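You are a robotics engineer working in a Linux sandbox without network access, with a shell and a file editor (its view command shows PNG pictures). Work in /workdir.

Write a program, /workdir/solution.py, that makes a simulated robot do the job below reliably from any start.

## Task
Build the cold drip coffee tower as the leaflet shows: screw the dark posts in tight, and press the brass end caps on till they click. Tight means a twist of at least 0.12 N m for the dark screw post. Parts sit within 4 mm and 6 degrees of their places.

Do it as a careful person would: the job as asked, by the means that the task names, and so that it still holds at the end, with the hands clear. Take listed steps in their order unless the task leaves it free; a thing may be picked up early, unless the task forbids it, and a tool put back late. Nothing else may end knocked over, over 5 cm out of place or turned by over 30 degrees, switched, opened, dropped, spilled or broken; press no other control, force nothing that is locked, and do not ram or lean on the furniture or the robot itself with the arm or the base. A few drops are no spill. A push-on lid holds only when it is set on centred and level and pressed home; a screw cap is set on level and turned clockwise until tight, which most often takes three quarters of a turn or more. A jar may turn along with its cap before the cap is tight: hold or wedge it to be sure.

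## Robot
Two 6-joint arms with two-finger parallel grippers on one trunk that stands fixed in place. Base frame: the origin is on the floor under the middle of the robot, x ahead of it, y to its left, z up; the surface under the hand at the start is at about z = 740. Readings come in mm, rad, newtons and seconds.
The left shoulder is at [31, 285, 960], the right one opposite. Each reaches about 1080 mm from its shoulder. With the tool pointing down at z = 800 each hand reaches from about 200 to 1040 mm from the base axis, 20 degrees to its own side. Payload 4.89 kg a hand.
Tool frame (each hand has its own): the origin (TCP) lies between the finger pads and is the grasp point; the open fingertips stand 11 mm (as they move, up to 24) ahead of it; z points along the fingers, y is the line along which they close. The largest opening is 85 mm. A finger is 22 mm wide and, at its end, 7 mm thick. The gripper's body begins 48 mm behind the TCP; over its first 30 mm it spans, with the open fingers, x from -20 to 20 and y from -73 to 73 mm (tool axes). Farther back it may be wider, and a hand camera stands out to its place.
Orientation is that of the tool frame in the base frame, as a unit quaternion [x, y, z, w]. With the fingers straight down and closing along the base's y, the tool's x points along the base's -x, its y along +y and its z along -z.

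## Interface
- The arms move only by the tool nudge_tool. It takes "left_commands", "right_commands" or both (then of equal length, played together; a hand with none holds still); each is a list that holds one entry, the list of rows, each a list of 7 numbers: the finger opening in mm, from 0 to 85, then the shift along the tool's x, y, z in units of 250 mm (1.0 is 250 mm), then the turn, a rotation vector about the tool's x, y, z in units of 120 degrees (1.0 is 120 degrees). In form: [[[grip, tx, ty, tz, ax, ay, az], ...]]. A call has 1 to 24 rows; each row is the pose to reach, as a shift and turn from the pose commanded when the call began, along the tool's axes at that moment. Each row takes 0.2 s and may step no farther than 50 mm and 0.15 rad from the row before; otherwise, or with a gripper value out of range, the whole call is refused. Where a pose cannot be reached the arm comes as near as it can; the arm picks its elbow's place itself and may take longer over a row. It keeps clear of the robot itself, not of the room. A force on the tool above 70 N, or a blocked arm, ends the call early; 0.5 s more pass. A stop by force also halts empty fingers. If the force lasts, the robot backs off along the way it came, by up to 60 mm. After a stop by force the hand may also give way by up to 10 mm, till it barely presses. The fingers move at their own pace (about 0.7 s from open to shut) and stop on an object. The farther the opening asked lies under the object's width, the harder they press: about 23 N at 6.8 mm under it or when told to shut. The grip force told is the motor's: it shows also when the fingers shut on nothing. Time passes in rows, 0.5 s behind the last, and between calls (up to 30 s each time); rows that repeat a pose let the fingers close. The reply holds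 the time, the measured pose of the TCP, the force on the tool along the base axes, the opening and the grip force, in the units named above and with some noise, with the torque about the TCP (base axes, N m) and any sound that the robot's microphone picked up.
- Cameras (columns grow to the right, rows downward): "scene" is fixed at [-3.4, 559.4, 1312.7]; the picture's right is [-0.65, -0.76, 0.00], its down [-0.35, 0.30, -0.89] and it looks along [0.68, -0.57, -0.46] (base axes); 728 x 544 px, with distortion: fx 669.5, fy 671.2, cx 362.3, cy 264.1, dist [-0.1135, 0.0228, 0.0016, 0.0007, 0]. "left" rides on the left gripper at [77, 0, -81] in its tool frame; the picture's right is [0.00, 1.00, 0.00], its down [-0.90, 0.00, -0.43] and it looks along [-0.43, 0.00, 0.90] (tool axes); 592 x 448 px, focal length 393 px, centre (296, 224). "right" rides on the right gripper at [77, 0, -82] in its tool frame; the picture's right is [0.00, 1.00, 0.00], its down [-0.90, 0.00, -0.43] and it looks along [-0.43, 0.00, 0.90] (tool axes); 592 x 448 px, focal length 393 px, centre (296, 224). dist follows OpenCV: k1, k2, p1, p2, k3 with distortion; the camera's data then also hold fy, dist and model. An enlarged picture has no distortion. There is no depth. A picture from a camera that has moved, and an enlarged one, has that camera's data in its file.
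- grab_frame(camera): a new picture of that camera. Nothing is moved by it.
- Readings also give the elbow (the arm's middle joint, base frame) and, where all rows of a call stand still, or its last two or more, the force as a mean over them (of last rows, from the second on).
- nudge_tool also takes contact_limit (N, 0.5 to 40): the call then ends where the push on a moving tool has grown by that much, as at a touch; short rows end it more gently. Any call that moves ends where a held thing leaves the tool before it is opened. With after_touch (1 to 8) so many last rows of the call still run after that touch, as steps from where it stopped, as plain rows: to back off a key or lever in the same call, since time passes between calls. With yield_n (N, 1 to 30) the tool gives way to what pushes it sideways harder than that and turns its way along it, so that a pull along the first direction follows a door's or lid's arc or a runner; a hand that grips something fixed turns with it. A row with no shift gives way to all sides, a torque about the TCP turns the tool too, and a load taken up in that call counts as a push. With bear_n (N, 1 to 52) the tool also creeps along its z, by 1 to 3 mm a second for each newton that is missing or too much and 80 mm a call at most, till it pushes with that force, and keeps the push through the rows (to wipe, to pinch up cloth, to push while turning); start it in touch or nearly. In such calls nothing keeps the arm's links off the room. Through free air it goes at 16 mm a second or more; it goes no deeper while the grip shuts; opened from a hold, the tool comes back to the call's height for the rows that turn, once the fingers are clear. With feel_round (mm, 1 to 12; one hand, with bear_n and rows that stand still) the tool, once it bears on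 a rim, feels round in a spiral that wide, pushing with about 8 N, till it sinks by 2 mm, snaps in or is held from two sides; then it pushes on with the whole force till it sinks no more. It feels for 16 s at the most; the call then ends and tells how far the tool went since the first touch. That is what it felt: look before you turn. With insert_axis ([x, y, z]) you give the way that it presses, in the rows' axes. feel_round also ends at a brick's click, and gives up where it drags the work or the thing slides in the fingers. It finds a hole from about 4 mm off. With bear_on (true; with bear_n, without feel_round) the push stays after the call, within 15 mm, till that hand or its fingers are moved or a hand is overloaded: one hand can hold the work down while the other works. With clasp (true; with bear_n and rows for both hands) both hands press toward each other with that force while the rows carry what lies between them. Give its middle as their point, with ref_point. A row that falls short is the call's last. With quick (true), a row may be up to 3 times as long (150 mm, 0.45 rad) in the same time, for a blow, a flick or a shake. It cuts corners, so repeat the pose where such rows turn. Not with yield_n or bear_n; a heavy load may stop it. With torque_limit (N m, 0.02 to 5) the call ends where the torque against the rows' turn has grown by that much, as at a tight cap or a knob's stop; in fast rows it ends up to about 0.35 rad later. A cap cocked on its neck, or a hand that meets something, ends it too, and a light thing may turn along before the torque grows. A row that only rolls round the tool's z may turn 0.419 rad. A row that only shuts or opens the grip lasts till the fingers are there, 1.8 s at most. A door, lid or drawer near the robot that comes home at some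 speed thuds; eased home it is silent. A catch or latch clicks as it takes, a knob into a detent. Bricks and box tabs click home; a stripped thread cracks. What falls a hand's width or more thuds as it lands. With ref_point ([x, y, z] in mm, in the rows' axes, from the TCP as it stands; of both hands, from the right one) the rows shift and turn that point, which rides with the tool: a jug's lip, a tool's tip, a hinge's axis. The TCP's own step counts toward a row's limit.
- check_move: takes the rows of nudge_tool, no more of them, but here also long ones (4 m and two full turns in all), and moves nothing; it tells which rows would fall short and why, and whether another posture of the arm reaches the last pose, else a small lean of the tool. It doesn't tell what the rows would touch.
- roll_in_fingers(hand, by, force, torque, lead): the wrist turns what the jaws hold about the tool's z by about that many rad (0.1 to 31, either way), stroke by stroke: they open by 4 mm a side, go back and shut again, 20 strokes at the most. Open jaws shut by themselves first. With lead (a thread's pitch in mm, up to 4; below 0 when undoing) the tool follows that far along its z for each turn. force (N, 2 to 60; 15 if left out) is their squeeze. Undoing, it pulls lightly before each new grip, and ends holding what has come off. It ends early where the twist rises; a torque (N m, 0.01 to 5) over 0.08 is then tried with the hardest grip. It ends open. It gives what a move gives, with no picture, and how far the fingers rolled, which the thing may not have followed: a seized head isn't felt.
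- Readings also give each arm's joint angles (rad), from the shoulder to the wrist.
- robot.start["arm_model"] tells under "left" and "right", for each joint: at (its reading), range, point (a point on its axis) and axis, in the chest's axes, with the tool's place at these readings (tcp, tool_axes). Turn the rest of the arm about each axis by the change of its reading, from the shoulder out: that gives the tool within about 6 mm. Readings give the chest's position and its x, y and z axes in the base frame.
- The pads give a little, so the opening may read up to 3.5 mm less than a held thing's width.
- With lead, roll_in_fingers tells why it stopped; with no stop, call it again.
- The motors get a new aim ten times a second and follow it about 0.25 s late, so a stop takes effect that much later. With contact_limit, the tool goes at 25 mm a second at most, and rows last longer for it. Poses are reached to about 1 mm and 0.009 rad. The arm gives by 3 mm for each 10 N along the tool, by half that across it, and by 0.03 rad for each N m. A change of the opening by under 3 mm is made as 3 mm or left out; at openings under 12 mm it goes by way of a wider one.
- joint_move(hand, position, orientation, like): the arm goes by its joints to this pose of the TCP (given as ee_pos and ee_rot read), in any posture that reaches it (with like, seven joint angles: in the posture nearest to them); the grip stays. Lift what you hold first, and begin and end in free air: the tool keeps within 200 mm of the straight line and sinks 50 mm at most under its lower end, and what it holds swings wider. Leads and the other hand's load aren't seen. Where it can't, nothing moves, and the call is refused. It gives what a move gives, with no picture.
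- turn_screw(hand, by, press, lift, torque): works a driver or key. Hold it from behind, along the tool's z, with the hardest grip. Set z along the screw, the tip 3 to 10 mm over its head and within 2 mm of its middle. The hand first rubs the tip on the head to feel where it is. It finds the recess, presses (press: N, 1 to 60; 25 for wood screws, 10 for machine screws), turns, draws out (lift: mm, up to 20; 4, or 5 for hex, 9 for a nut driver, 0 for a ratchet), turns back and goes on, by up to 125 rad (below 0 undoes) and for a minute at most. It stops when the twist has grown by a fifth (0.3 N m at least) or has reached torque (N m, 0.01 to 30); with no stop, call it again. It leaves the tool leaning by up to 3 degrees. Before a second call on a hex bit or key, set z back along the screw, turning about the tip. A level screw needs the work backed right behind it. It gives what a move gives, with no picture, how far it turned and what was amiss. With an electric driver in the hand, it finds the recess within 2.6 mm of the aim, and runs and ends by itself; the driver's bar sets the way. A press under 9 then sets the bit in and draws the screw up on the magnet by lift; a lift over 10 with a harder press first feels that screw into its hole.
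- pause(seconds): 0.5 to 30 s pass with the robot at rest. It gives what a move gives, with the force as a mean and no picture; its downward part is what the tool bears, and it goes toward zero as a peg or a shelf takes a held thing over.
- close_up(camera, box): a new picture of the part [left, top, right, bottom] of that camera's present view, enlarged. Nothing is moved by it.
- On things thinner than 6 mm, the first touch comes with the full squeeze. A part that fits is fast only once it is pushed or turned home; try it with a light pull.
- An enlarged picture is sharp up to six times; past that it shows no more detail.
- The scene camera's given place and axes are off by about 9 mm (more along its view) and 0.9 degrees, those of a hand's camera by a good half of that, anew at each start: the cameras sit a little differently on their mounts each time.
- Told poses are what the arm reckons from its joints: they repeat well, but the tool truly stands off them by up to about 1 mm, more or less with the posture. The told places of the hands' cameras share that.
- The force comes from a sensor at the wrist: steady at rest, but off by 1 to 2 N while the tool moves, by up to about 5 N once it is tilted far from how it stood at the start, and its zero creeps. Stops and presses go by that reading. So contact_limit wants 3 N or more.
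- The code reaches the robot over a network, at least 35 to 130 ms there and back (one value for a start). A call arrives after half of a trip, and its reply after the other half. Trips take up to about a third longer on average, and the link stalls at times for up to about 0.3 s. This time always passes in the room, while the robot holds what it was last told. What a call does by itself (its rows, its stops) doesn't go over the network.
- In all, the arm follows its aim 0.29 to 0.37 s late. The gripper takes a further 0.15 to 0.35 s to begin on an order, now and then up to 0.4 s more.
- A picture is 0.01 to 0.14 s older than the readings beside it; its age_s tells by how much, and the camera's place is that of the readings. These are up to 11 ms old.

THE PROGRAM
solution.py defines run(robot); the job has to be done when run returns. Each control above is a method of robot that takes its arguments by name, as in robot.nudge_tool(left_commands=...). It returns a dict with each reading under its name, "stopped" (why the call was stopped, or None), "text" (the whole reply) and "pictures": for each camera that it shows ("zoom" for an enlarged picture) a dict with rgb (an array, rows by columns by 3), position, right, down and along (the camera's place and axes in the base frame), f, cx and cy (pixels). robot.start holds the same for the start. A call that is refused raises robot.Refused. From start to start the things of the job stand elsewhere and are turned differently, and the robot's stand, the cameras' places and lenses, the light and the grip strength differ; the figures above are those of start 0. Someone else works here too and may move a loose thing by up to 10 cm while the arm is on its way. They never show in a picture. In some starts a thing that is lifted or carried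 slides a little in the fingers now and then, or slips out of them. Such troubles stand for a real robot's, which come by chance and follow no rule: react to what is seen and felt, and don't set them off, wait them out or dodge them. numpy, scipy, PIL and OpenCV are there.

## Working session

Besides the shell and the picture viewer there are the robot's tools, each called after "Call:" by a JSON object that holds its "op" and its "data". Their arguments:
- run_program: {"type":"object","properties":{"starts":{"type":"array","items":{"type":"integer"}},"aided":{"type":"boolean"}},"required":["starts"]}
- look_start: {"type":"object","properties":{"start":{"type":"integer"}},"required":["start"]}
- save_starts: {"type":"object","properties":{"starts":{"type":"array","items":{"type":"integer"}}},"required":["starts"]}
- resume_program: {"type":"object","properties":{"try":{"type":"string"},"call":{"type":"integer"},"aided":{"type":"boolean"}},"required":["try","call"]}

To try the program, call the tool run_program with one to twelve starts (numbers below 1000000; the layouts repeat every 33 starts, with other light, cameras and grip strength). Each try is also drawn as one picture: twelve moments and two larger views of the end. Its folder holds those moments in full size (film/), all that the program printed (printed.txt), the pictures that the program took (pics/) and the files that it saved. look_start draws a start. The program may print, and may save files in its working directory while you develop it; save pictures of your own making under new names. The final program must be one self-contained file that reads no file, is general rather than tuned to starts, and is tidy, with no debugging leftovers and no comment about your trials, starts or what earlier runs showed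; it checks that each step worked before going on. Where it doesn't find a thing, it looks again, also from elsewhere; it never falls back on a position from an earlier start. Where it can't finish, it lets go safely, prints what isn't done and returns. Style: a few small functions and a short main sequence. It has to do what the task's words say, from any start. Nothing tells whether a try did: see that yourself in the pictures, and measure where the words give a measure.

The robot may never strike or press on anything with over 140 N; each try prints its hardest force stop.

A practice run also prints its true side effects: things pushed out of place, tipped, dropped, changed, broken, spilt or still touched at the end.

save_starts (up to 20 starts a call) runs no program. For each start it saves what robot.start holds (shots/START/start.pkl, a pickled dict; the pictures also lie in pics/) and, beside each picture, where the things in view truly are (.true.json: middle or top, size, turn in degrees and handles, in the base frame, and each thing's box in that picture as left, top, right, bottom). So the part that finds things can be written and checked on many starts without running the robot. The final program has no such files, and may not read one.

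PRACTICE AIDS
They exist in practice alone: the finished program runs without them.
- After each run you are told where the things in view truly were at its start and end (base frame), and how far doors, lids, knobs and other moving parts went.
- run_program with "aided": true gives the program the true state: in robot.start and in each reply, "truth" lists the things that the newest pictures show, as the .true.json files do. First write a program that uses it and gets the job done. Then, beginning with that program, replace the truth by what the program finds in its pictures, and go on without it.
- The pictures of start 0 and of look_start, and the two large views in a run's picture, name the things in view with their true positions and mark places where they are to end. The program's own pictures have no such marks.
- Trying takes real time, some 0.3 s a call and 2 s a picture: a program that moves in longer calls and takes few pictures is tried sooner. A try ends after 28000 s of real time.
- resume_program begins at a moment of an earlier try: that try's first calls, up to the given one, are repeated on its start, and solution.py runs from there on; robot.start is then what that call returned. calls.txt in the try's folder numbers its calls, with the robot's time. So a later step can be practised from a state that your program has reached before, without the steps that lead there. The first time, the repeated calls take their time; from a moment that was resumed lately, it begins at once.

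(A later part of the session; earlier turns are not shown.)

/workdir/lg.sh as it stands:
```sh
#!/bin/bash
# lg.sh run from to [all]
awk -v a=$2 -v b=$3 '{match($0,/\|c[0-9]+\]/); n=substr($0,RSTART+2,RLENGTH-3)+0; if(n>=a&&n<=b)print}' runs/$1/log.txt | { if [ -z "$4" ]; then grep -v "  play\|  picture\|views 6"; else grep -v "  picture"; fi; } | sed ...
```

```bash
cd /workdir; cat dev/p7_task.py
```

```text
# ---------------------------------------------------------------- looking round

def sweep(room, again=False):
    """Pictures of the whole table, each hand taking its own side; again, they are taken from other places."""
    rows = [(x, y) for x, ys in ((550, (330, 550, 110)), (760, (110, 330, 550)), (970, (550, 330, 110))) for y in ys]
    views = []
    for hand in sorted(room.hands, key=lambda h: abs(h.pose[1, 3])):
        make_way(room, hand)
        hand.set_grip(85)
        for k, (x, y) in enumerate(rows):
            point = np.array([x - 60 * again, hand.side * (y - 110 * again), TABLE])
            views += look(room, hand, point, 470, 35 * DEG * ((k + again) % 3 - 1))
    return views


def lacking(room, kinds):
    return [kind for k, kind in enumerate(kinds) if kinds[:k].count(kind) >= len(room.of_kind(kind))]


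def seek(room, views, kinds, **standards):
    """Finds in these pictures the things that are not known yet."""
    for kind in lacking(room, kinds):
        hints = [room.goal(seat) for seat in room.empty_seats() if seat.kind is kind and room.of_kind(BASE)]
        thing = find(kind, views, room.table, room.things, hints[:1], **standards)
        room.things += [thing] if thing else []


def search(room, views, kinds):
    """Seeks them, with more pictures from other places if these don't show them all."""
    seek(room, views, kinds)
    if lacking(room, kinds):
        views += sweep(room, again=True)
        seek(room, views, kinds)


def close_looks(room, thing):
    """Pictures of the thing from near and from three sides and, if it lies, a slanting one of its end."""
    hand = max(room.hands, key=lambda h: h.side * thing.middle[1])
    make_way(room, hand)
    hand.set_grip(85)
    sides = [(yaw * DEG, -10 * DEG) for yaw in (-75, 0, 75)]
    if abs(thing.pose[2, 2]) < 0.5:
        sides.append((wrap(np.arctan2(*thing.pose[1::-1, 2]), np.pi), 30 * DEG))
    return [view for side in sorted(sides) for view in look(room, hand, thing.middle, 190 + thing.kind.size, *side)]


def examine(room, views, parts):
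    """Adds close pictures of these parts to the views, and finds anew how they lie."""
    for part in parts:
        views += close_looks(room, part)
    room.things = room.others(*parts)
    seek(room, views, KIT, least=FAIR, enough=CERTAIN)


def search_closely(room, views):
    """Searches for what is lacking, and makes sure from near of each part that it finds or suspects."""
    known, visited = list(room.things), []
    search(room, views, KIT)
    for _ in range(4):
        found = list(room.things)
        seek(room, views, KIT, least=SEEN)
        unsure = [t for t in room.others(*known) if t.kind in PARTS and all(norm(t.middle - place) > 40 for place in visited)]
        room.things = [t for t in room.things if t in found or t in unsure]
        if not unsure:
            return
        visited += [t.middle for t in unsure]
        examine(room, views, unsure)


def taken_by(hand, views):
    return [view for view in views if view.hand is hand]


def first_survey(room):
    """Learns the cameras' colours and mounts, the table's extent and where everything is."""
    views = sweep(room)
    for hand in room.hands:
        hand.table_tint = table_tint(taken_by(hand, views))
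    room.table = table_top(views)
    room.things = rough_boards(views, room.table)
    for hand in 2 * room.hands:
        calibrate(hand, taken_by(hand, views), room.things, [])
    search(room, views, BOARDS)
    if lacking(room, BOARDS):
        raise Trouble('the base and the plates are not all in sight')
    room.table = table_top(views)
    search(room, views, KIT)
    room.things += [Thing(BATTEN, plate.pose @ side @ pose((-50, 0, -14))) for plate in room.of_kind(PLATE) for side in SPINS[::12]]
    room.floor = TABLE
    for hand in room.hands[::-1]:
        make_way(room, hand)
        plate = max(room.of_kind(PLATE), key=lambda t: hand.side * t.middle[1])
        for yaw in (-110, -40, 40, 110):
            views += look(room, hand, plate.middle, 240, yaw * DEG)
        calibrate(hand, taken_by(hand, views), room.of_kind(BASE, PLATE), room.things)
    recheck(room, views)
    search_closely(room, views)


def recheck(room, views):
    """Refits everything to the pictures, and forgets what is no longer where it was."""
    tower = room.tower()
    if tower and follow(tower, facing(tower[0], views), room.things, sliding(12, 10 * DEG)) < SEEN:
        room.things.remove(tower[0])
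        base = find(BASE, views, room.table, room.others(*tower), [])
        room.things += [base] if base else []
        for seat in room.seats:
            if base and seat.part in tower:
                seat.part.pose = room.goal(seat)
    for thing in room.others(*room.of_kind(BATTEN, BASE)):
        near = facing(thing, views)
        if thing in tower:
            gone = thing.kind.colours[0] != 'glass' and match([thing], near, room.things) < SEEN / 2
        else:
            gone = not follow([thing], near, room.things, leeway(thing, 8)) > (FOUND + SURE) / 2
        if gone or thing.doubted:
            room.things.remove(thing)
    room.measured_by = None


def survey(room):
    """Looks at the whole table and the top of the tower again."""
    views = sweep(room)
    for base in room.of_kind(BASE):
        top = max(thing.middle[2] for thing in room.tower()) + 40
        views += close_looks(room, Thing(PLATE, upright(*base.middle[:2], top)))
    recheck(room, views)
    search_closely(room, views)


def measure_tower(room, hand, views, screens, reach):
    """Fits the tower to pictures of this hand; gives the match."""
    tower = room.tower()
    plain = [thing for thing in tower if thing.kind in (BASE, PLATE, DARK_POST, PALE_POST)]
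    before = tower[0].pose
    score = follow(plain, views, screens, sliding(reach, reach / 2 * DEG))
    for thing in tower:
        if thing not in plain:
            thing.pose = tower[0].pose @ inv(before) @ thing.pose
    room.measured_by = hand if score > SEEN else room.measured_by
    return score


def inspect_tower(room, hand):
    make_way(room, hand)
    top = max(thing.pose[2, 3] for thing in room.tower() if thing.kind in (BASE, PLATE))
    views = look(room, hand, np.r_[room.tower()[0].middle[:2], top + 10], 340)
    if measure_tower(room, hand, views, room.things, 8) < SEEN:
        raise Trouble('the tower is not where it was')


def seams_shown(post, view):
    """How sharply brass begins and ends in the picture just where it does on the post."""
    near, total = unit(apply(inv(post.pose), view.pose[:3, 3]) * [1, 1, 0]), 0.0
    for sign, z, radii in SEAMS.get(post.kind, ()):
        below, above, *bounds = view.pixels(apply(post.pose, UP * z + [-UP, UP, *np.outer(radii, near)]))
        way = unit(above - below)
        at = max(bounds, key=lambda pixel: pixel @ way)
        patch = np.arange(1, 11)[:, None, None] * way + np.outer([-3, 0, 3], way[::-1] * [1, -1])
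        brass = [sample(view.colour(('brass',)), at + side * patch).mean() for side in (1, -1)]
        total += sign * (brass[0] - brass[1]) if view.shows(at, 10) else 0.4
    return total


def slide_of(hand, view):
    """The part in the fingers as it has slid along itself since it was gripped, and how far that is."""
    first, held = hand.first_sight
    gripped = Thing(hand.load.kind, first.tool @ held)
    before, pinch = edges_in([gripped], [first], []), UP * pinch_height(inv(held), hand.width)

    def slipped(slide, swing, tool=view.tool):
        return Thing(gripped.kind, tool @ held @ pose(pinch, (0, swing, 0)) @ pose(-pinch - UP * slide))

    def likeness(slip):
        part, motion = slipped(*slip), slipped(*slip, first.tool).pose @ inv(gripped.pose)
        as_before = [e.telling((e.pattern(first, e.points) * e.pattern(view, apply(motion, e.points))).mean(1), gripped)
                     for e in before]
        as_shaped = [e.telling(e.pattern(view, e.points)[:, 6:11].max(1), part) for e in edges_in([part], [view], [])]
        return sum(as_before) + 0.15 * sum(as_shaped) + 0.02 * seams_shown(part, view) - 2e-5 * abs(slip[0]) - 0.02 * abs(slip[1])

    swung = product(np.arange(12, 36, 0.5), np.arange(-16, 17) * DEG) if gripped.kind in SEAMS else ()
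    swung = sorted(swung, key=lambda slip: -seams_shown(slipped(*slip), view))[:80]
    slip = max([*product(np.arange(-4, 36, 0.5), [0]), *swung], key=likeness)
    return slipped(*slip), slip[0]


def sits_as_thought(hand, view):
    """Whether the edges of the part in the fingers look as they did when it was gripped, but for its slide."""
    first, held = hand.first_sight
    e = Edges(Thing(hand.load.kind, first.tool @ held), first, [])
    slide = first.tool @ hand.load.pose @ inv(first.tool @ held)
    then, now = e.pattern(first, e.points), e.pattern(view, apply(slide, e.points))
    return (then * now).sum() > 0.45 * (then * then).sum()


def swing_of(part, view):
    """The part as it has swung or shifted between the pads, if the picture clearly shows that, and by what angle."""
    x, y, z = view.tool[:3, :3].T
    pivot, none = apply(view.tool, UP * 10), np.zeros(3)
    freedom = np.array([[*10 * x, *none], [*10 * z, *none], [*none, *4 * DEG * y], [*y, *none]])
    guesses = [copy(part) for _ in range(23)]
    for guess, angle in zip(guesses, np.linspace(-66, 66, 23) * DEG):
        displace([guess], pivot, np.r_[none, angle * y])
        fit([guess], [view], [], freedom, pivot)
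    unmoved = copy(part)
    refine([unmoved], [view], [], freedom / [[10], [10], [4], [1]], pivot)
    best = max(guesses, key=lambda guess: np.nan_to_num(match([guess], [view], [])))
    best = best if match([best], [view], []) > max(0.35, match([unmoved], [view], [])) + 0.15 else part
    return best, norm(turn_of(best.pose @ inv(part.pose)))


def inspect_load(hand, view):
    """Sees how the part sits in the fingers now; gives it as it stands in the room."""
    part, hand.slide = slide_of(hand, view)
    part, swing = swing_of(part, view) if hand.levered else (part, 0)
    hand.load = Thing(part.kind, inv(view.tool) @ part.pose)
    if swing > 12 * DEG:
        raise Trouble(f'the {part.kind.name} has swung round in the fingers')
    return part


# ---------------------------------------------------------------- handling

PITCH, THREAD, TIGHT = 1.25, 8.0, 0.2     # the dark posts' thread: mm a turn, length, and N m to reach
OPEN_ON_POST = 33.0                       # the opening between two strokes
SIDESTEPS = [(0, 0), (0, 0), (2, 0), (-2, 0), (0, 2), (0, -2), (4, 0), (-4, 0), *product((2.5, -2.5), repeat=2), (6, 0), (-6, 0)]


def reach_for(room, plan):
    """Brings the open fingers round the part, having seen from near that it is there."""
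    hand, thing, expected = plan.hand, plan.thing, plan.thing.pose
    room.tried.append(plan)
    thing.doubted = True
    make_way(room, hand)
    hand.set_grip(plan.hold.opening)
    if route(room, hand, backed(plan.pick)) is None:
        park(room, hand)
    travel(room, hand, backed(plan.pick), feel=50)
    if not follow([thing], [hand.picture()], room.things, leeway(thing, 7)) > (FAIR if len(room.tried) < 4 else SEEN):
        raise Trouble(f'the {thing.kind.name} is not where it was')
    aim = thing.pose @ inv(expected) @ plan.pick
    hand.move(backed(aim, 45), 1.0, step=5, contact_limit=12)
    hand.glide(aim, 4, contact_limit=8)
    if norm(hand.pose[:3, 3] - aim[:3, 3]) > 4:
        raise Trouble(f'the fingers met something on their way to the {thing.kind.name}')


def close_on(hand, hold):
    """Shuts the fingers on the part, a little deeper if they miss it; gives the part's pose in the tool's frame."""
    for deeper in (0, 3):
        if deeper:
            hand.set_grip(hold.opening)
            hand.glide(backed(hand.pose, -deeper), 1.5, contact_limit=6)
        hand.set_grip(hold.width - SQUEEZE * (1 + hand.levered))
        if hand.squeeze >= 1 and abs(hand.width - hold.width) < 5:
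            return inv(backed(hold.tool, -deeper))
        if hand.squeeze >= 1:
            break
    raise Trouble('the fingers did not close on the part')


def pick_up(room, plan):
    hand, thing = plan.hand, plan.thing
    reach_for(room, plan)
    hand.levered = lever_of(thing, plan.hold) > 8
    held = close_on(hand, plan.hold)
    room.things.remove(thing)
    hand.load, hand.came_from = Thing(thing.kind, held), raised(hand.pose, plan.lift)
    hand.first_sight = hand.picture(), held
    hand.move(hand.came_from, step=6)


def aim_at(hand, goal):
    """The pose of the tool, turned as little as may be, that puts the part in the fingers at the goal."""
    part = hand.pose @ hand.load.pose
    spin = yaw_of(inv(goal) @ part)
    spin -= wrap(spin, np.pi) if hand.load.kind is PLATE else 0
    return goal @ upright(0, 0, 0, spin) @ inv(hand.load.pose)


def lower(hand, aim):
    """Goes down till the part bears on something; gives how far above the aim that is."""
    for _ in range(2):
        if hand.pose[2, 3] < aim[2, 3] + 8 or not hand.glide(raised(aim, 5), 3, contact_limit=6):
            if not hand.glide(raised(aim, -10), 1.2, contact_limit=5):
                return -np.inf
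        if hand.pose[2, 3] < aim[2, 3] + 2:
            break
    return hand.pose[2, 3] - aim[2, 3]


def release(room, hand):
    """Opens the fingers and backs away."""
    if hand.load:
        room.things.append(Thing(hand.load.kind, hand.pose @ hand.load.pose))
        room.things[-1].doubted, hand.load = True, None
    hand.set_grip(min(hand.width + SPARE, 85))
    hand.glide(backed(hand.pose), 8, contact_limit=15)


def put_down(room, hand, above):
    """Takes the part to that pose, sets it down on what is beneath and lets go."""
    travel(room, hand, above)
    hand.glide(raised(above, TABLE - above[2, 3]), 3, contact_limit=5)
    release(room, hand)


def twist_taken(hand, foot, slack):
    """Turns on in small steps till the twist seems to be there; opens, and gives how much of it that took away."""
    for _ in range(12):
        if hand.twist - slack > TIGHT:
            break
        hand.play([pose(foot) @ upright(0, 0, 0, -0.04) @ pose(-foot) @ hand.pose])
    twist = hand.twist
    hand.set_grip(OPEN_ON_POST)
    return twist - hand.twist


def screw_tight(hand, foot, stroke):
    """Turns the post that stands between the fingers clockwise, stroke by stroke, till it is tight."""
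    start, turned, slack = hand.pose, 0.0, hand.twist

    def at(angle):
        sunk = min(PITCH * (turned + angle) / (2 * np.pi), THREAD)
        return pose(foot - UP * sunk) @ upright(0, 0, 0, -angle) @ pose(-foot) @ start

    angles = np.linspace(0, stroke, int(stroke / 0.13) + 2)[1:]
    while turned < 1.5 * 2 * np.pi * THREAD / PITCH:
        hand.grip = 0.0
        stopped = hand.play([hand.pose] + [at(a) for a in angles], torque_limit=TIGHT)
        if abs(hand.width - 22) > 3:
            raise Trouble('the post is no longer between the fingers')
        if stopped and twist_taken(hand, foot, slack) > 0.85 * TIGHT:
            return
        angle = wrap(yaw_of(start) - yaw_of(hand.pose) - stroke / 2) + stroke / 2
        start = raised(start, -max(hand.slide, 0) * (turned == 0))
        back = [raised(at(a), -PITCH * (angle - a) / (2 * np.pi)) for a in np.linspace(angle, 0, len(angles) + 2)[1:]]
        hand.grip = OPEN_ON_POST
        hand.play([hand.pose] + back)
        turned, slack = turned + angle, hand.twist
    raise Trouble('the post does not get tight')


def press_home(hand):
    """Presses the cap down till it clicks; tells whether it did."""
    hand.set_grip(0)
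    for force in (14, 24):
        if 'snap' not in hand.heard and 'click' not in hand.heard:
            hand.glide(raised(hand.pose, -14), 0.8, contact_limit=force)
    return 'snap' in hand.heard or 'click' in hand.heard


def seat_goal(room, seat, view, load):
    """Where the part belongs: in the mouth of the part below it if it has one, else at its place over the base."""
    goal = room.goal(seat)
    for below in room.of_kind(CARRIERS.get(seat.kind)):
        seen = copy(below)
        follow([seen], [view], room.others(below) + [load], sliding(2.5))
        goal = moved(goal, [*(seen.middle - goal[:3, 3])[:2], 0])
    return goal


def fit_in(room, plan, seat):
    """Lowers the held part into its seat; where it catches, tries again a little to the side."""
    hand, start, heights = plan.hand, THREAD * (seat.kind is DARK_POST), []
    travel(room, hand, raised(plan.place, plan.drop))
    for ahead, aside in SIDESTEPS:
        view = hand.picture()
        load = inspect_load(hand, view)
        if seat.kind is PLATE and len(room.tried) < 4 and not sits_as_thought(hand, view):
            raise Trouble('the plate has shifted in the fingers')
        if seat.kind is not PLATE and measure_tower(room, hand, [view], room.things + [load], 4) < SEEN:
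            raise Trouble('the tower is not where it was')
        goal = seat_goal(room, seat, view, load)
        closing = hand.pose[:3, 1] * [1, 1, 0]
        aim = aim_at(hand, moved(goal, ahead * np.cross(UP, closing) + aside * closing + start * UP))
        hand.move(raised(aim, plan.drop - start), 0.6, step=6)
        hand.heard = ''
        heights.append(lower(hand, aim))
        if -10 < heights[-1] < 4.5 and (seat.kind is not CAP or press_home(hand)):
            return goal
        hand.move(raised(aim, plan.drop - start), step=6)
        hand.levered = hand.levered or seat.kind in (LID, SCREEN)
        if heights.count(-np.inf) == 3:
            for below in room.of_kind(CARRIERS.get(seat.kind)):
                below.doubted = True
            break
    raise Trouble(f'the {seat.kind.name} does not go into its place')


def stands_proud(post, views, screens):
    """Whether the pictures show the post higher up than that."""
    home = post.pose[2, 3]
    return follow([post], views, screens, sliding(0, rise=THREAD + 1)) > FOUND and post.pose[2, 3] > home + 3.5


def confirm(room, hand, seat, part):
    """Sees that the part is in its seat, from above too if the first picture leaves a doubt, and notes it there."""
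    views = [hand.picture()]
    measure_tower(room, hand, views, room.things, 5)
    seated = Thing(seat.kind, room.goal(seat))
    if seat.kind is DARK_POST and stands_proud(copy(seated), views, room.others(part)):
        part.doubted = True
        raise Trouble('the post is not screwed home')
    if not follow([part], views, room.things, sliding(4)) > 0.55:
        part.pose = seated.pose
        views += look(room, hand, part.middle, 190 + part.kind.size)
        follow([part], views, room.things, sliding(4))
    astray = norm(part.middle - seated.middle) > 4
    part.doubted = not match([seated if astray else part], views, room.others(part)) > FAIR
    if part.doubted:
        raise Trouble(f'the {seat.kind.name} is not seen in its place')
    seat.part, room.tried = part, []
    if astray or seat.kind in (DARK_POST, PALE_POST, CAP):
        part.pose = seated.pose


def install(room, plan, seat):
    """Brings one part to its seat, makes it fast and sees that it is there."""
    hand = plan.hand
    if room.measured_by is not hand:
        inspect_tower(room, hand)
    goal = room.goal(seat)
    if seat.kind is DARK_POST and norm(plan.thing.middle - apply(goal, DARK_POST.middle)) < THREAD + 2:
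        reach_for(room, plan._replace(pick=moved(plan.place, plan.thing.pose[:3, 3] - goal[:3, 3])))
        part, hand.slide = plan.thing, 0.0
    else:
        pick_up(room, plan)
        goal = fit_in(room, plan, seat)
        part, hand.load = Thing(seat.kind, hand.pose @ hand.load.pose), None
        room.things.append(part)
    if seat.kind is DARK_POST:
        screw_tight(hand, part.pose[:3, 3], plan.stroke)
    release(room, hand)
    part.pose = goal
    confirm(room, hand, seat, part)


def stopovers(room, thing):
    """Poses in which the part may be set down for a while: on its holder or upright first, then less and less so."""
    kind, things = thing.kind, room.others(thing)
    yield from (T for T in perches(kind, room.others(*room.tower()))
                if all(norm(t.middle - apply(T, kind.middle)) > 40 for t in things if t.kind in PARTS))
    if kind is PLATE:
        return
    spots = np.array([(x, y, TABLE + 45) for x in np.arange(room.table[:, 0].min() + 70, 850, 30) for y in range(-480, 481, 30)])
    room_at = np.min([t.gap(spots) for t in things] + [norm(spots - room.tower()[0].middle) - 130], 0)
    merit, best = np.minimum(room_at, 110) - 0.06 * norm(spots - [620, 0, TABLE]), []
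    for spot in spots[np.argsort(-merit)]:
        best += [spot] if len(best) < 4 and all(norm(spot - other) > 120 for other in best) else []
    tilts = [0] * (kind is not DARK_POST) + [30, 60] * (kind in (SCREEN, LID)) + kind.tilts[1:3]
    for tilt, (x, y, _) in product((tilt for tilt in tilts if tilt < 140), best):
        for yaw in (180, 120, 240, 60, 300, 0) if tilt else (0,):
            yield resting(kind, x, y, TABLE, tilt * DEG, yaw * DEG)


def way_aside(room, thing, goal=None, away_from=None):
    """A plan and a pose that put the part out of the way and, given a goal, make a better start for it; or None."""
    options, later, at_least = grips(room, thing), room.having(room.others(thing)), None
    for spot in stopovers(room, thing):
        plan = (away_from is None or norm((spot - away_from.pose)[:2, 3]) > 300) and best_plan(room, options, spot)
        if plan and (goal is None or tilt_of(spot) < tilt_of(thing.pose) - 0.7
                     or easiest(later, grips(later, Thing(thing.kind, spot)), goal, thing.kind is DARK_POST)):
            return plan, spot
        at_least = at_least or plan and (plan, spot)
    return at_least


def set_aside(room, thing, goal=None, away_from=None):
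    """Moves the part to such a pose; tells whether there was one."""
    plan, spot = way_aside(room, thing, goal, away_from) or (None, None)
    if plan:
        pick_up(room, plan)
        travel(room, plan.hand, raised(plan.place, plan.drop))
        inspect_load(plan.hand, plan.hand.picture())
        aim = aim_at(plan.hand, spot)
        plan.hand.move(raised(aim, plan.drop), 1.0, step=6)
        lower(plan.hand, aim)
        release(room, plan.hand)
        examine(room, [], room.things[-1:])
    return bool(plan)


def clear_around(room, thing, way_out):
    """Moves away a loose part without which there would be such a way out for this one; tells whether there was one."""
    near = [t for t in room.others(thing, *room.tower()) if t.kind in PARTS and norm((t.pose - thing.pose)[:2, 3]) < 280]
    near.sort(key=lambda t: t.gap(thing.middle) - t.middle[2])
    for count in range(1, len(near) + 1):
        if way_out(room.having(room.others(*near[:count])), thing):
            return any(set_aside(room, t, away_from=thing) for t in near[:count][::-1])
    return False


def drag_clear(room, thing):
    """Draws the part along with the shut fingertips to where it is easier to take; tells whether there was a way."""
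    drag = best_drag(room, thing)
    if drag:
        hand, thing.doubted = drag.hand, True
        make_way(room, hand)
        hand.set_grip(0)
        travel(room, hand, backed(drag.tool), feel=50)
        if not hand.glide(drag.tool, 4, contact_limit=5):
            hand.glide(raised(drag.tool, -15), 1.5, contact_limit=4)
        hand.glide(moved(hand.pose, drag.shift), 3.5, bear_n=4)
        hand.glide(raised(hand.pose, 40), 6, contact_limit=15)
        park(room, hand)
        examine(room, [], [thing])
    return bool(drag)


def off_base(room, thing):
    """How far beside the base the thing is; 0 or less if it is on or over it."""
    return BASE.gap(apply(inv(room.tower()[0].pose), thing.middle) * [1, 1, 0])


def in_the_way(room, thing):
    """Whether a loose part lies on the tower, or so near that it could not be taken once the tower has grown."""
    empty = room.empty_seats()
    turn = next((k for k, seat in enumerate(empty) if seat.kind is thing.kind), 0)
    if turn == 0 or off_base(room, thing) > 150:
        return False
    grown = [Thing(seat.kind, room.goal(seat)) for seat in empty[:turn]]
    later = room.having(room.things + grown)
    return off_base(room, thing) <= 0 or not (thing.kind is PALE_POST or best_plan(later, grips(later, thing), room.goal(empty[turn])))


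def make_room(room):
    for thing in room.others(*room.tower()):
        if thing.kind in PARTS and in_the_way(room, thing):
            set_aside(room, thing)


def free_up(room, parts, goal):
    """One move that makes one of these parts easier to bring to the goal; tells whether there was one."""
    moves = [(set_aside, goal), (clear_around, way_aside), (drag_clear,), (clear_around, best_drag)]
    return any(move(room, part, *more) for move, *more in moves for part in parts)


def advance(room, seat):
    """One move towards filling the seat: puts a part in, or lays one where it is easier to take."""
    goal = room.goal(seat)
    loose = [t for t in room.others(*room.tower()) if t.kind is seat.kind]
    if not loose:
        raise Trouble(f'no {seat.kind.name} is to be found')
    loose = [t for t in loose if norm((t.pose - goal)[:2, 3]) < 25] or [t for t in loose if off_base(room, t) <= 0] or loose
    plan = best_plan(room, grips(room, *loose), goal, seat.kind is DARK_POST)
    if plan:
        awkward = tilt_of(plan.thing.pose) > 1 and (seat.kind is BASKET or len(room.tried) % 4 == 3)
        if not (awkward and set_aside(room, plan.thing, goal)):
            install(room, plan, seat)
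    elif not free_up(room, loose, goal):
        raise Trouble(f'the {seat.kind.name} can not be brought to its place')


def clear_hand(room, hand):
    """Puts back what the hand still holds and draws it away."""
    if hand.load:
        hand.glide(raised(hand.pose, 40), 6)
        put_down(room, hand, hand.came_from)
    elif room.clearance(hand, hand.pose[None], hand_balls(hand.width), room.things)[0] < 20:
        release(room, hand)


def seats_on(base):
    """The leaflet's steps, one part at a time; of four like parts the farthest goes in first."""
    return [Seat(kind, (x, y, z)) for kind, places, z in STEPS
            for x, y in sorted(places, key=lambda place: -apply(base.pose, [*place, 0])[0])]


def build(room):
    """Fills the seats in their order; after any trouble it looks at the whole table again."""
    tries, upset, fresh = Counter(), False, True
    while True:
        seat = next(iter(room.empty_seats()), None)
        if seat is None or tries[seat] == 20:
            return
        tries[seat] += 1
        try:
            if upset:
                for hand in room.hands:
                    clear_hand(room, hand)
                survey(room)
                upset, fresh = False, True
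            elif not room.of_kind(BASE):
                raise Trouble('the base is not to be found')
            elif fresh:
                make_room(room)
                fresh = False
            else:
                advance(room, seat)
        except Trouble as trouble:
            print(f'Trouble: {trouble}.')
            upset = True


def withdraw(room):
    """Ends with both hands empty and away from the work, as far as that can be done."""
    for hand in sorted(room.hands, key=lambda h: h.side * h.pose[1, 3]):
        for step in (clear_hand, lambda room, hand: hand.load and put_down(room, hand, hand.pose), park):
            try:
                step(room, hand)
            except Trouble as trouble:
                print(f'Trouble: {trouble}.')


def run(robot):
    room = Room(robot)
    try:
        first_survey(room)
        room.seats = seats_on(*room.of_kind(BASE))
        build(room)
    except Trouble as trouble:
        print(f'Stopped: {trouble}.')
    finally:
        withdraw(room)
        missing = [seat.kind.name for seat in room.empty_seats()] if room.seats else ['all parts']
        print(f'Not built in: {", ".join(missing)}.' if missing else 'The tower is built.')
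```

```bash
cd /workdir; cat dev/p6*.py
```

```text
# ---------------------------------------------------------------- planning

BACK_OFF = 70.0   # how far behind a grip the hand stops to look


def backed(tool, distance=BACK_OFF):
    return tool @ pose((0, 0, -distance))


def raised(tool, height):
    return moved(tool, UP * height)


class Seat:
    """A place in the tower, and the part that has been put there."""

    def __init__(self, kind, offset):
        self.kind, self.offset, self.part = kind, pose(offset), None


class Room:
    """What is known of the table and the things on it."""

    def __init__(self, robot):
        self.hands = [Hand(robot, 'left', 1), Hand(robot, 'right', -1)]
        self.things, self.seats, self.measured_by = [], [], None
        self.tried = []               # the plans that were begun for the seat in hand
        self.table = np.array([[430, -600, TABLE], [1130, 600, TABLE]])
        self.floor = TABLE + 220      # the hands keep this high until the table has been seen

    def others(self, *things):
        return [t for t in self.things if t not in things]

    def having(self, things):
        """The room as it would be with just these things in it."""
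        room = copy(self)
        room.things = things
        return room

    def of_kind(self, *kinds):
        return [t for t in self.things if t.kind in kinds]

    def tower(self):
        return self.of_kind(BASE) + [seat.part for seat in self.seats if seat.part in self.things]

    def empty_seats(self):
        return [seat for seat in self.seats if seat.part not in self.things]

    def goal(self, seat):
        return self.of_kind(BASE)[0].pose @ seat.offset

    def gaps(self, centres, radii, things):
        """The least distance from each set of balls to the table, the walls and these things, up to 40 mm."""
        x, y, z = np.moveaxis(centres, -1, 0)
        (_, right, _), (back, left, _) = self.table.min(0), self.table.max(0)
        gaps = np.min([z - self.floor, back - x, left + 220 - y, y - right + 220], 0)
        low, high = centres.min((0, 1)) - 120, centres.max((0, 1)) + 120
        for thing in things:
            middle, size = thing.middle, thing.kind.size
            if (middle + size > low).all() and (middle - size < high).all():
                near = norm(centres - middle) < radii + size + 40
                gaps[near] = np.minimum(gaps[near], thing.gap(centres[near]))
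        return np.minimum((gaps - radii).min(-1), 40)

    def clearance(self, hand, tools, balls, things):
        """For each pose of the tool: the room around the balls that ride on it and around the arm."""
        centres = np.einsum('nij,bj->nbi', tools[:, :3, :3], balls[:, :3]) + tools[:, None, :3, 3]
        arm, radii = arm_posture(hand.side, tools)[:2]
        centres, radii = np.concatenate([centres, arm], 1), np.r_[balls[:, 3], radii]
        to_parked_arm = np.maximum(hand.side * centres[..., 1] + 360, 1110 - centres[..., 2]) - radii
        return np.minimum(self.gaps(centres, radii, things), to_parked_arm.min(-1))


def hanging(part):
    """Balls that fill the part, and the room below it that it would take up after sliding in the fingers."""
    balls = part.balls()
    return np.vstack([balls, balls - [0, 0, max(8, part.kind.height / 5), 0]])


def way_cost(room, hand, waypoints, balls):
    """The length of a way, counting tight places and those where a load could fall far many times; infinite if barred."""
    legs = [np.linspace(a, b, 2 + int(norm((b - a) * [1, 1, 1, 150, 200, 200]) / 14))[1:] for a, b in zip(waypoints, waypoints[1:])]
    tools = tool_pose(np.vstack([waypoints[0], *legs]))
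    _, _, strain, roll = arm_posture(hand.side, tools)
    if np.isinf(strain[3:]).any() or abs(np.diff(roll)).max() > 1:
        return np.inf
    gaps = room.clearance(hand, tools, balls, room.things)
    if gaps.min() < min(6, gaps[0] - 1, gaps[-1] - 1):
        return np.inf
    cost = 1 + 30 * ramp(gaps, 35, 0) ** 3
    if hand.load:
        x, _, z = (tools @ hand.load.pose)[:, :3, 3].T
        cost = cost / 2 + ((z - TABLE) / 200) ** 2 + 3 * ramp(x - room.table[:, 0].min(), 80, -20)
    return cost.sum() + 2 * len(legs)


def low_ways(start, goal):
    """Ways that cross low and climb only when they are near the goal."""
    bearing = np.arctan2(*(start - goal)[1::-1])
    for z, turn, away, late in product(start[2] + np.array([0, 30, 70, 120, 170]), (0, -0.8, 0.8), (70, 120, 180), (0, 1)):
        near = goal[:2] + away * np.array([np.cos(bearing + turn), np.sin(bearing + turn)])
        if z < goal[2] - 40:
            yield [start, np.r_[start[:2], z, start[3:]], np.r_[near, z, (start if late else goal)[3:]], np.r_[near, goal[2:]], goal]


def ways(start, goal, loaded):
    """Lists of ways from start to goal: first straight, or up, across and down; then by other stops."""
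    low, top = sorted([start[2], goal[2]])
    over = [[start, np.r_[start[:2], z, start[3:]], np.r_[goal[:2], z, goal[3:]], goal]
            for z in [*top + np.array([0, 30, 60, 100, 150, 210, 280]), *np.arange(low + 60, top - 30, 70)]]
    yield [[start, goal], *over, *(low_ways(start, goal) if loaded else ())]
    chance = np.random.default_rng(0)
    for _ in range(6):
        batch = []
        for _ in range(40):
            ends = [q + chance.uniform(0, 1) * np.r_[-120 * tool_pose(q[None])[0, :3, 2], 0, 0, 0] for q in (start, goal)]
            z, inward = top + chance.uniform(0, 300), chance.uniform(0, 200, 2)
            stops = [np.r_[q[0] - d * (q[0] > 560), q[1], z, q[3:]] for q, d in zip((start, goal), inward)]
            middle = (stops[0] + stops[1]) / 2 + chance.normal(0, [100, 100, 40, 0.3, 0.2, 0])
            batch.append([start, *(q for q in (ends[0], stops[0], middle, stops[1], ends[1]) if chance.random() < 0.6), goal])
        yield batch


def route(room, hand, goal):
    """The stops by which the hand, with what it holds, gets round everything known to the goal; or None."""
    balls = hand_balls(hand.width)
    if hand.load:
        load = hanging(Thing(hand.load.kind, hand.pose @ hand.load.pose))
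        balls = np.vstack([balls, np.c_[apply(inv(hand.pose), load[:, :3]), load[:, 3]]])
    best, best_cost = None, np.inf
    for batch in ways(hand.config(hand.pose), hand.config(goal), hand.load):
        for way in batch:
            way = [way[0]] + [b for a, b in zip(way, way[1:]) if norm(b - a) > 0.01]
            cost = way_cost(room, hand, way, balls) if len(way) > 1 else 0
            best, best_cost = (way, cost) if cost < best_cost else (best, best_cost)
        if best_cost < 170:
            break
    return best


def travel(room, hand, goal, feel=0.0):
    """Takes the hand to the goal; over the last feel mm it goes slowly and stops at a touch."""
    stops = route(room, hand, goal)
    if stops is None:
        raise Trouble(f'the {hand.name} hand has no free way')
    if feel and len(stops) > 1:
        stops[-1] = stops[-1] + (stops[-2] - stops[-1]) * min(1, feel / max(norm((stops[-2] - stops[-1])[:3]), 1))
    for stop in stops[1:]:
        hand.move(tool_pose(stop[None])[0], 5.0)
    if feel:
        hand.move(goal, 5.0, step=5, contact_limit=12)


def parking(hand):
    return upright(450, 450 * hand.side, 1150) @ DOWN


def park(room, hand):
    if norm(hand.pose[:3, 3] - parking(hand)[:3, 3]) > 10:
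        travel(room, hand, parking(hand))


def make_way(room, hand):
    for other in room.hands:
        if other is not hand:
            park(room, other)


def look(room, hand, point, distance, yaw=0.0, lean=-10 * DEG):
    """A picture of the point from about that far, with the tool at about that yaw and lean."""
    q = np.array([[0, 0, 0, yaw + a, tilt, 0, d] for a in np.arange(-60, 61, 20) * DEG
                  for tilt in np.arange(-20, 41, 10) * DEG for d in distance * np.array([0.85, 1, 1.15])])
    tools = tool_pose(q[:, :6])
    cameras = tools @ hand.mount
    tools[:, :3, 3] = point - q[:, 6:] * cameras[:, :3, 2] - cameras[:, :3, 3]
    gaps = room.clearance(hand, tools, hand_balls(hand.width), room.things)
    cost = arm_posture(hand.side, tools)[2] + abs(q[:, 3] - yaw) + 2 * abs(q[:, 4] - lean) + 3 * abs(q[:, 6] / distance - 1)
    cost = np.where(gaps > 25, cost, np.inf)
    if np.isinf(cost.min()):
        return []
    travel(room, hand, tools[cost.argmin()])
    return [hand.picture()]


Hold = namedtuple('Hold', 'tool width opening cost')
SPINS = np.array([upright(0, 0, 0, a * DEG) for a in range(0, 360, 15)])


def plate_holds():
    """One finger in the middle hole and one on the long or the short edge."""
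    for (x, y, yaw), width, cost in (((0, 41, 0), 41.8, 0), ((56, 0, 90), 72, 1)):
        for flip, (tilt, depth) in product((0, 180), [(tilt, 14) for tilt in range(-24, 25, 8)] + [(-6, 2), (0, 3), (6, 2)]):
            turn = upright(x, y, 5, (yaw + flip) * DEG) @ pose(turn=(0, -tilt * DEG, 0)) @ DOWN
            yield Hold(backed(turn, finger_tip(width) - depth), width, width + SPARE, cost + abs(tilt) / 8 + (14 - depth) / 2)


def round_holds(kind):
    """Both pads flat against one of the part's bands, at every tilt and depth that the hand has room for."""
    for (low, high), tilt, depth in product(kind.bands, range(-180, 180, 15), (2, 7, 13, 20)):
        for z in np.linspace(low + 1, high - 1, 2 + int((high - low) / 12)):
            turn = pose(UP * z, (0, -tilt * DEG, 0)) @ DOWN
            pad = apply(turn, [(x, 0, depth - back) for x in np.arange(-10, 11) for back in np.arange(1.5, 36)])
            half = np.sqrt(np.maximum(kind.radius_at(pad[:, 2]) ** 2 - pad[:, 0] ** 2, 0))
            width, touched = 2 * half.max(), pad[half > half.max() - 0.3, 2]
            if touched.min() < low or touched.max() > high or width < 2 * kind.radius_at(z) - 0.3:
                continue
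            tool, shut, wide = backed(turn, finger_tip(width) - depth), hand_balls(width)[PADS:], hand_balls(width + SPARE)
            tests = [(tool, shut)] + [(backed(tool, d), wide) for d in (0, 15, 30)]
            if all((kind.gap(apply(T, balls[:, :3])) > balls[:, 3] + 0.5).all() for T, balls in tests):
                overlap = high - pad[abs(pad[:, 0]) < 4, 2].min()
                cost = 1.5 * ramp(np.ptp(touched), 28, 4) + 2 * ramp(overlap, 26, 4) + ramp(depth, 8, 2)
                cost += 2 * (low != kind.bands[0][0])
                yield Hold(tool, width, width + SPARE, cost)
                if depth == 7:
                    yield Hold(tool, width, width + SPARE / 2, cost + 4)


@lru_cache(None)
def holds(kind):
    return sorted(plate_holds() if kind is PLATE else round_holds(kind), key=lambda hold: hold.cost)


def alike(hold, other):
    return hold.tool[:3, 2] @ other.tool[:3, 2] > 0.99


def pinch_height(tool, width):
    """The height along a part at which the fingertips are, given the tool's pose in the part's frame."""
    return apply(tool, UP * finger_tip(width))[2]


def lever_of(thing, hold):
    """How far, on the level, the part's weight acts from the fingertips when it is lifted with this hold."""
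    return abs(pinch_height(hold.tool, hold.width) - thing.kind.middle[2]) * np.sin(tilt_of(thing.pose))


def aims(kind, where, hold):
    """The poses of the tool that have this hold on the part at that pose."""
    return where @ SPINS[::12 if kind is PLATE else 1] @ hold.tool


def awkwardness(hand, tools):
    return arm_posture(hand.side, tools)[2] + 3 * (1 + tools[:, 2, 2]) + 4 * abs(tools[:, 2, 1])


def rise_of(room, kind, where, things):
    """How far the part has to be raised from that pose to be well clear."""
    balls, heights = hanging(Thing(kind, where)), np.arange(35, 136, 10)
    gaps = room.gaps(balls[:, :3] + heights[:, None, None] * UP, balls[:, 3], things)
    return heights[np.argmax(gaps >= min(15, gaps.max() - 1))]


def aim_costs(room, hand, tools, hold, rise, things):
    """How awkward each of these poses is for gripping or letting go; infinite where it can't be done."""
    stages = [tools, backed(tools, 20), backed(tools, 45), backed(tools), raised(tools, rise / 2), raised(tools, rise)]
    cost = np.max([awkwardness(hand, T) for T in stages[::3] + stages[-1:]], 0)
    able = np.isfinite(cost)
    if able.any():
        balls, poses = hand_balls(hold.opening, hold.width), np.concatenate([T[able] for T in stages])
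        tips, rest = (room.clearance(hand, poses, b, things).reshape(6, -1).min(0) for b in np.split(balls, [PADS]))
        cost[able] += np.where((tips > 1.5) & (rest > 3), 2 * ramp(tips, 5, 1) + 4 * ramp(rest, 18, 2) ** 2, np.inf)
    return cost


def stroke_costs(costs):
    """For turning clockwise from each aim through those before it: the cost, and the angle that is free."""
    worst = np.maximum.accumulate([np.roll(costs, k) for k in range(11)], 0)[3:]
    angles = np.arange(3, 11) * 15 * DEG
    totals = worst + 3 / angles[:, None]
    return totals.min(0), angles[totals.argmin(0)]


class Grip:
    """One hold of one hand on a part as it lies; picks are the poses of the tool that have it."""

    def __init__(self, room, thing, lift, hand, hold):
        self.room, self.thing, self.lift, self.hand, self.hold = room, thing, lift, hand, hold
        self.picks = aims(thing.kind, thing.pose, hold)
        failures = sum((plan.hand is hand) * (1 + alike(plan.hold, hold)) for plan in room.tried[1:])
        self.cost = hold.cost + lever_of(thing, hold) / 10 + 0.7 * failures
        self.least = self.cost + awkwardness(hand, self.picks).min()

    @cached_property
    def costs(self):
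        things = self.room.others(self.thing)
        return self.cost + aim_costs(self.room, self.hand, self.picks, self.hold, self.lift, things)


Plan = namedtuple('Plan', 'cost hand thing hold pick lift place drop stroke')


def grips(room, *parts):
    """All ways to take one of the parts, those that promise most first."""
    lifts = [rise_of(room, part.kind, part.pose, room.others(part)) for part in parts]
    options = [Grip(room, part, lift, hand, hold)
               for part, lift in zip(parts, lifts) for hand, hold in product(room.hands, holds(part.kind))]
    return sorted((grip for grip in options if grip.least < np.inf), key=lambda grip: grip.least)


def easiest(room, options, goal, screwed):
    """The easiest pair of a grip and a pose for letting go at the goal, or None."""
    best, drop = Plan(np.inf, *[None] * 8), None
    for grip in options:
        hand, hold, kind, things = grip.hand, grip.hold, grip.thing.kind, room.others(grip.thing)
        places = aims(kind, goal, hold)
        least = awkwardness(hand, places).min() + 1.1 * screwed
        if grip.least + least >= best.cost or grip.costs.min() + least >= best.cost:
            continue
        drop = drop or rise_of(room, kind, goal, things)
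        to_place, strokes = aim_costs(room, hand, places, hold, drop, things), np.zeros(len(places))
        if screwed:
            to_place, strokes = stroke_costs(to_place)
        rolls = [arm_posture(hand.side, T)[3] for T in (grip.picks, places)]
        costs = grip.costs[:, None] + to_place + 0.1 * (abs(rolls[0][:, None] - rolls[1]) + abs(rolls[0][:, None]))
        i, j = np.unravel_index(costs.argmin(), costs.shape)
        if costs[i, j] < best.cost:
            best = Plan(costs[i, j], hand, grip.thing, hold, grip.picks[i], grip.lift, places[j], drop, strokes[j])
    return best if best.hand else None


def has_ways(room, plan):
    """Whether the hand finds its way to the part, and with the part to the goal."""
    empty, full = copy(plan.hand), copy(plan.hand)
    empty.width, empty.pose = plan.hold.opening, parking(plan.hand)
    full.width, full.pose, full.load = plan.hold.width, raised(plan.pick, plan.lift), Thing(plan.thing.kind, inv(plan.hold.tool))
    return route(room, empty, backed(plan.pick)) and route(room.having(room.others(plan.thing)), full, raised(plan.place, plan.drop))


def best_plan(room, options, goal, screwed=False):
    """The easiest way to bring a part to the goal by one of these grips, or None."""
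    for _ in range(4):
        plan = easiest(room, options, goal, screwed)
        if plan is None or has_ways(room, plan):
            return plan
        options = [grip for grip in options if grip.hand is not plan.hand or not alike(grip.hold, plan.hold)]


SHUT = Hold(None, 0.0, 0.0, 0.0)
Drag = namedtuple('Drag', 'cost hand tool shift')


def drag_gain(room, thing, shift):
    """How much more room and how much better a reach that shift gives the part; minus infinity if it is barred."""
    balls = thing.balls()
    centres = balls[:, :3] + np.linspace(0, 1, 6)[:, None, None] * shift
    gaps = np.min([t.gap(centres) for t in room.others(thing)], 0) - balls[:, 3]
    x = centres[..., 0].mean(1)
    merit = np.minimum(gaps, 50).mean(1) - 0.5 * abs(x - np.clip(x, room.table[:, 0].min() + 100, 850))
    return merit[-1] - merit[0] if gaps.min() > min(gaps[0].min(), 0) - 2 else -np.inf


def drag_starts(thing, way):
    """Points for the shut fingertips, behind the part or on top of it, each with the length of its stroke."""
    balls, middle = thing.balls(), thing.middle
    level = apply(thing.pose, thing.kind.hull)[:, 2].min()
    in_line = balls[abs((balls[:, :3] - middle) @ np.cross(UP, way)) < 12]
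    behind = max((middle - in_line[:, :3]) @ way + in_line[:, 3], default=thing.kind.size) + 16
    yield np.r_[(middle - behind * way)[:2], level + 1], 70
    for x, y, z, radius in balls[::len(balls) // 12 + 1]:
        yield np.array([x, y, z + radius]), 20


def best_drag(room, thing):
    """The best way to draw a part that can't be gripped to a better place with the shut fingers, or None."""
    turns = tool_pose(np.array([[0, 0, 0, yaw * DEG, tilt * DEG, 0] for yaw in range(-180, 180, 30) for tilt in (0, 15, 30, 45)]))
    turns = backed(turns, finger_tip(0))
    turns[:, 2, 3] += 3 + 10 * abs(turns[:, 2, 0])
    drags = []
    for way in (upright(0, 0, 0, np.arctan2(*thing.pose[1::-1, 2])) @ SPINS[::2])[:, :3, 0]:
        gains = {length: drag_gain(room, thing, length * way) for length in (20, 70)}
        for (point, length), hand in product(drag_starts(thing, way), room.hands):
            tools, shift = moved(turns, point), length * way
            if gains[length] > 1:
                costs = aim_costs(room, hand, tools, SHUT, 40, room.things) - gains[length] / 2
                costs += aim_costs(room, hand, moved(tools, shift), SHUT, 40, room.others(thing))
                drags.append(Drag(costs.min(), hand, tools[costs.argmin()], shift))
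    return min((drag for drag in drags if drag.cost < np.inf), key=score_of, default=None)
```

```bash
cd /workdir; ./lg.sh 030_start210 730 760 all; ./lg.sh 030_start217 855 880 all; cat runs/030_start210/calls.txt | sed -n 738,756p; ls runs/030_start210
```

```text
c730] play l 15 {'contact_limit': 5} (646.4 360.1 770.7 y0 t-34) err [ 0.1 0.1 11.8] g18 w20.9 sq19 [0.3, 1.0, 0.3] tw 0.09 ose now lies on the row's line, as far along as the
c730] lower high 1.8 
c731] play l 1 (646.4 360.1 770.7 y0 t-34) err g34 w34.4 sq0 [0.3, 0.6, 0.0] tw 0.06 
c732] play l 11 {'contact_limit': 15} (685.0 360.3 828.6 y0 t-34) err [-0.5 0.5 -0.2] g34 w34.4 sq0 [0.0, 1.2, -0.9] tw 0.09 
c733] play l 1 (684.9 360.4 828.6 y0 t-34) err [-0.1 0.1 0. ] g85 w85.3 sq0 [0.3, 1.1, -1.0] tw 0.08 
c734] play l 14 (635.5 352.9 858.2 y-75 t-10) err [1.4 0.1 0.3] g85 w85.3 sq0 [-0.1, 0.4, -0.1] tw -0.01 
c736] play l 15 (569.5 359.9 838.6 y0 t30) err [-0.6 -0.4 0.4] g85 w85.3 sq0 [-0.6, 0.2, 0.3] tw -0.03 
c738] play l 8 (639.6 360.2 857.8 y0 t-10) err [-0.1 -0. -0.1] g85 w85.3 sq0 [0.1, 0.2, -0.1] tw 0.0 
c740] play l 13 (634.4 367.7 857.7 y75 t-10) err [ 0.4 0.2 -0.2] g85 w85.3 sq0 [-1.0, 0.5, -0.2] tw 0.02 
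c741] find cap (644.2 359.9 750.7 y179.4 t86.5) 0.91 3.5s
c741] set_aside cap True 5.4s
c741] best_plan cap cost 7.4 left w22 hc4.1 from (644.2 359.9 750.7 y179.4 t86.5) pick (614.4 360.2 771.7 y-1 t26) lift 35 place (556.7 -29.5 1052.0 y-192 t-60) drop 35 stroke
c742] play l 1 (634.2 367.8 857.6 y75 t-10) err [-0.2 0.1 -0.1] g35 w35.1 sq0 [-1.0, 0.7, 0.0] tw 0.02 
c743] play l 4 (628.3 367.0 854.8 y66 t-6) err [ 0. 0. -0.1] g35 w35.1 sq0 [-0.1, 1.0, -0.3] tw 0.01 
c744] play l 13 {'contact_limit': 12} (583.2 360.4 835.2 y-1 t27) err [ 0. -0.1 0.9] g35 w35.1 sq0 [-0.7, 0.2, -0.7] tw -0.03 
c745] follow cap 1 0.82 moved [ 0.7 -0.2 -0.2] [-0. -0.4 0.3] (644.9 359.8 750.6 y179.8 t86.9) 
c746] play l 8 {'contact_limit': 12} (594.5 360.1 810.5 y-1 t27) err [-0.1 0.1 -1. ] g35 w35.1 sq0 [-0.6, 0.5, -0.1] tw -0.04 
c747] play l 14 {'contact_limit': 8} (614.9 359.4 771.3 y0 t27) err [-0. -0.5 -0. ] g35 w35.1 sq0 [-1.1, 0.4, -0.3] tw -0.04 
c748] play l 1 (614.8 359.3 772.6 y-0 t27) err [-0.1 -0.1 1.3] g19 w21.1 sq17 [-0.9, -0.5, 2.9] tw 0.0 
c750] play l 8 (614.6 359.4 806.3 y0 t27) err [-0.2 0.1 -1.3] g19 w20.4 sq19 [-0.9, 0.5, -0.4] tw -0.06 
c751] play l 18 (600.4 264.1 876.0 y-47 t6) err [ 5.1 34.3 -23.9] g19 w14.4 sq0 [-0.4, 1.2, 0.4] tw -0.05 ng left the tool; the commanded pose is now the measured one
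c751] PRINT Trouble: the part slipped out of the fingers.
c752] play l 1 (600.6 264.1 875.9 y-47 t5) err [ 0.2 0. -0.1] g85 w85.3 sq0 [-0.3, 1.0, -0.3] tw -0.03 thud, thud 
c753] play l 9 (497.4 366.1 1098.7 y-35 t-10) err [-1.4 0.3 -0.4] g85 w85.3 sq0 [0.4, 0.4, -0.3] tw -0.01 
c755] play l 8 (487.8 549.6 1099.8 y0 t-11) err [ 0.3 -0.4 0.7] g85 w85.3 sq0 [0.4, 0.5, -0.2] tw 0.0 
c757] play l 14 (496.3 74.1 1098.5 y35 t-10) err [-2.5 -0.1 -0.6] g85 w85.3 sq0 [-0.1, 1.1, -0.3] tw 0.02 
c759] play l 13 (709.2 146.4 1099.6 y-35 t-10) err [0.4 0.6 0.5] g85 w85.3 sq0 [-0.1, 0.2, -0.4] tw -0.01 
c855] play l 14 (651.4 294.8 856.7 y-75 t-10) err [ 0.1 -0.4 -0.8] g85 w84.9 sq0 [0.6, -0.2, 0.6] tw 0.03 
c857] play l 13 (654.9 299.4 858.2 y0 t-10) err [-0.5 -0.6 0.7] g85 w84.9 sq0 [0.4, -1.0, 0.9] tw 0.0 
c859] play l 8 (585.7 300.4 835.6 y-0 t30) err [-0.4 0.5 -0.5] g85 w84.9 sq0 [2.4, 0.6, 1.6] tw -0.04 
c861] play l 15 (652.4 305.6 857.5 y75 t-10) err [0.6 0.3 0. ] g85 w84.9 sq0 [-0.5, -0.2, 1.2] tw 0.03 
c862] find cap (660.9 300.1 750.8 y178.9 t86.3) 0.91 3.2s
c862] set_aside cap True 8.7s
c862] best_plan cap cost 7.3 left w22 hc4.4 from (660.9 300.1 750.8 y178.9 t86.3) pick (626.5 300.8 768.7 y-1 t41) lift 35 place (751.7 -6.6 1056.6 y-179 t-45) drop 35 stroke 
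c863] play l 1 (652.3 305.3 857.6 y75 t-10) err [-0.1 -0.3 0.1] g35 w34.8 sq0 [-0.5, -0.5, 1.2] tw 0.02 
c864] play l 8 (624.9 303.8 843.6 y46 t10) err [-0. -0.1 -0.2] g35 w34.8 sq0 [1.0, -0.2, 1.4] tw 0.04 
c865] play l 12 {'contact_limit': 12} (580.0 302.0 821.8 y-1 t41) err [-0.3 0.3 0.5] g35 w34.8 sq0 [2.6, 0.4, 2.0] tw -0.07 
c866] follow cap 1 0.71 moved [ 0.9 0. -0.4] [-0. -0.2 -0.1] (661.8 300.1 750.4 y178.7 t86.5) 
c867] play l 8 {'contact_limit': 12} (597.7 301.6 801.3 y-1 t41) err [ 0.2 0.1 -0.6] g35 w34.8 sq0 [0.9, 0.4, 3.0] tw -0.06 
c868] play l 14 {'contact_limit': 8} (627.1 300.8 768.3 y-1 t42) err [-0.2 -0.1 0.1] g35 w34.8 sq0 [1.7, 0.7, 2.2] tw -0.08 
c869] play l 1 (627.2 300.7 768.3 y-1 t42) err [ 0.1 -0.1 0. ] g19 w21.9 sq18 [1.5, 0.5, 2.2] tw -0.05 
c871] play l 8 (627.4 300.7 802.8 y-1 t42) err [ 0.2 0. -0.5] g19 w17.7 sq0 [2.3, 0.8, 2.0] tw -0.11 ng left the tool; the commanded pose is now the measured one
c871] PRINT Trouble: the part slipped out of the fingers.
c872] play l 1 (627.4 300.7 802.9 y-1 t42) err [0. 0. 0.1] g85 w84.9 sq0 [2.2, 0.7, 2.0] tw -0.09 thud, thud 
c873] play l 12 (496.6 366.6 1100.0 y-35 t-10) err [-0.2 -0.9 0.3] g85 w84.9 sq0 [0.1, -0.6, 0.4] tw -0.01 
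c875] play l 8 (485.0 550.4 1099.6 y-0 t-10) err [ 0. 0.2 -0.1] g85 w84.9 sq0 [0.4, -1.8, 1.4] tw -0.04 
c877] play l 14 (498.0 72.9 1098.2 y35 t-10) err [ 1.4 0.1 -1.5] g85 w84.9 sq0 [-0.7, -0.7, 1.0] tw 0.01 
c879] play l 13 (706.2 147.9 1099.5 y-35 t-10) err [-0.6 0.4 -0.2] g85 w84.9 sq0 [-0.4, -1.1, 1.0] tw 0.01 
738 2049.9 s nudge_tool
739 2050.1 s grab_frame
740 2053.4 s nudge_tool
741 2053.5 s grab_frame
742 2060.1 s nudge_tool
743 2061.7 s nudge_tool
744 2065.0 s nudge_tool
745 2065.1 s grab_frame
746 2067.5 s nudge_tool
747 2071.0 s nudge_tool
748 2072.5 s nudge_tool
749 2072.7 s grab_frame
750 2075.0 s nudge_tool
751 2078.4 s nudge_tool
752 2079.9 s nudge_tool
753 2082.5 s nudge_tool
754 2082.6 s grab_frame
755 2084.9 s nudge_tool
756 2085.0 s grab_frame
calls.txt
film
film.png
log.txt
pics
printed.txt
solution.py
states.pkl
```

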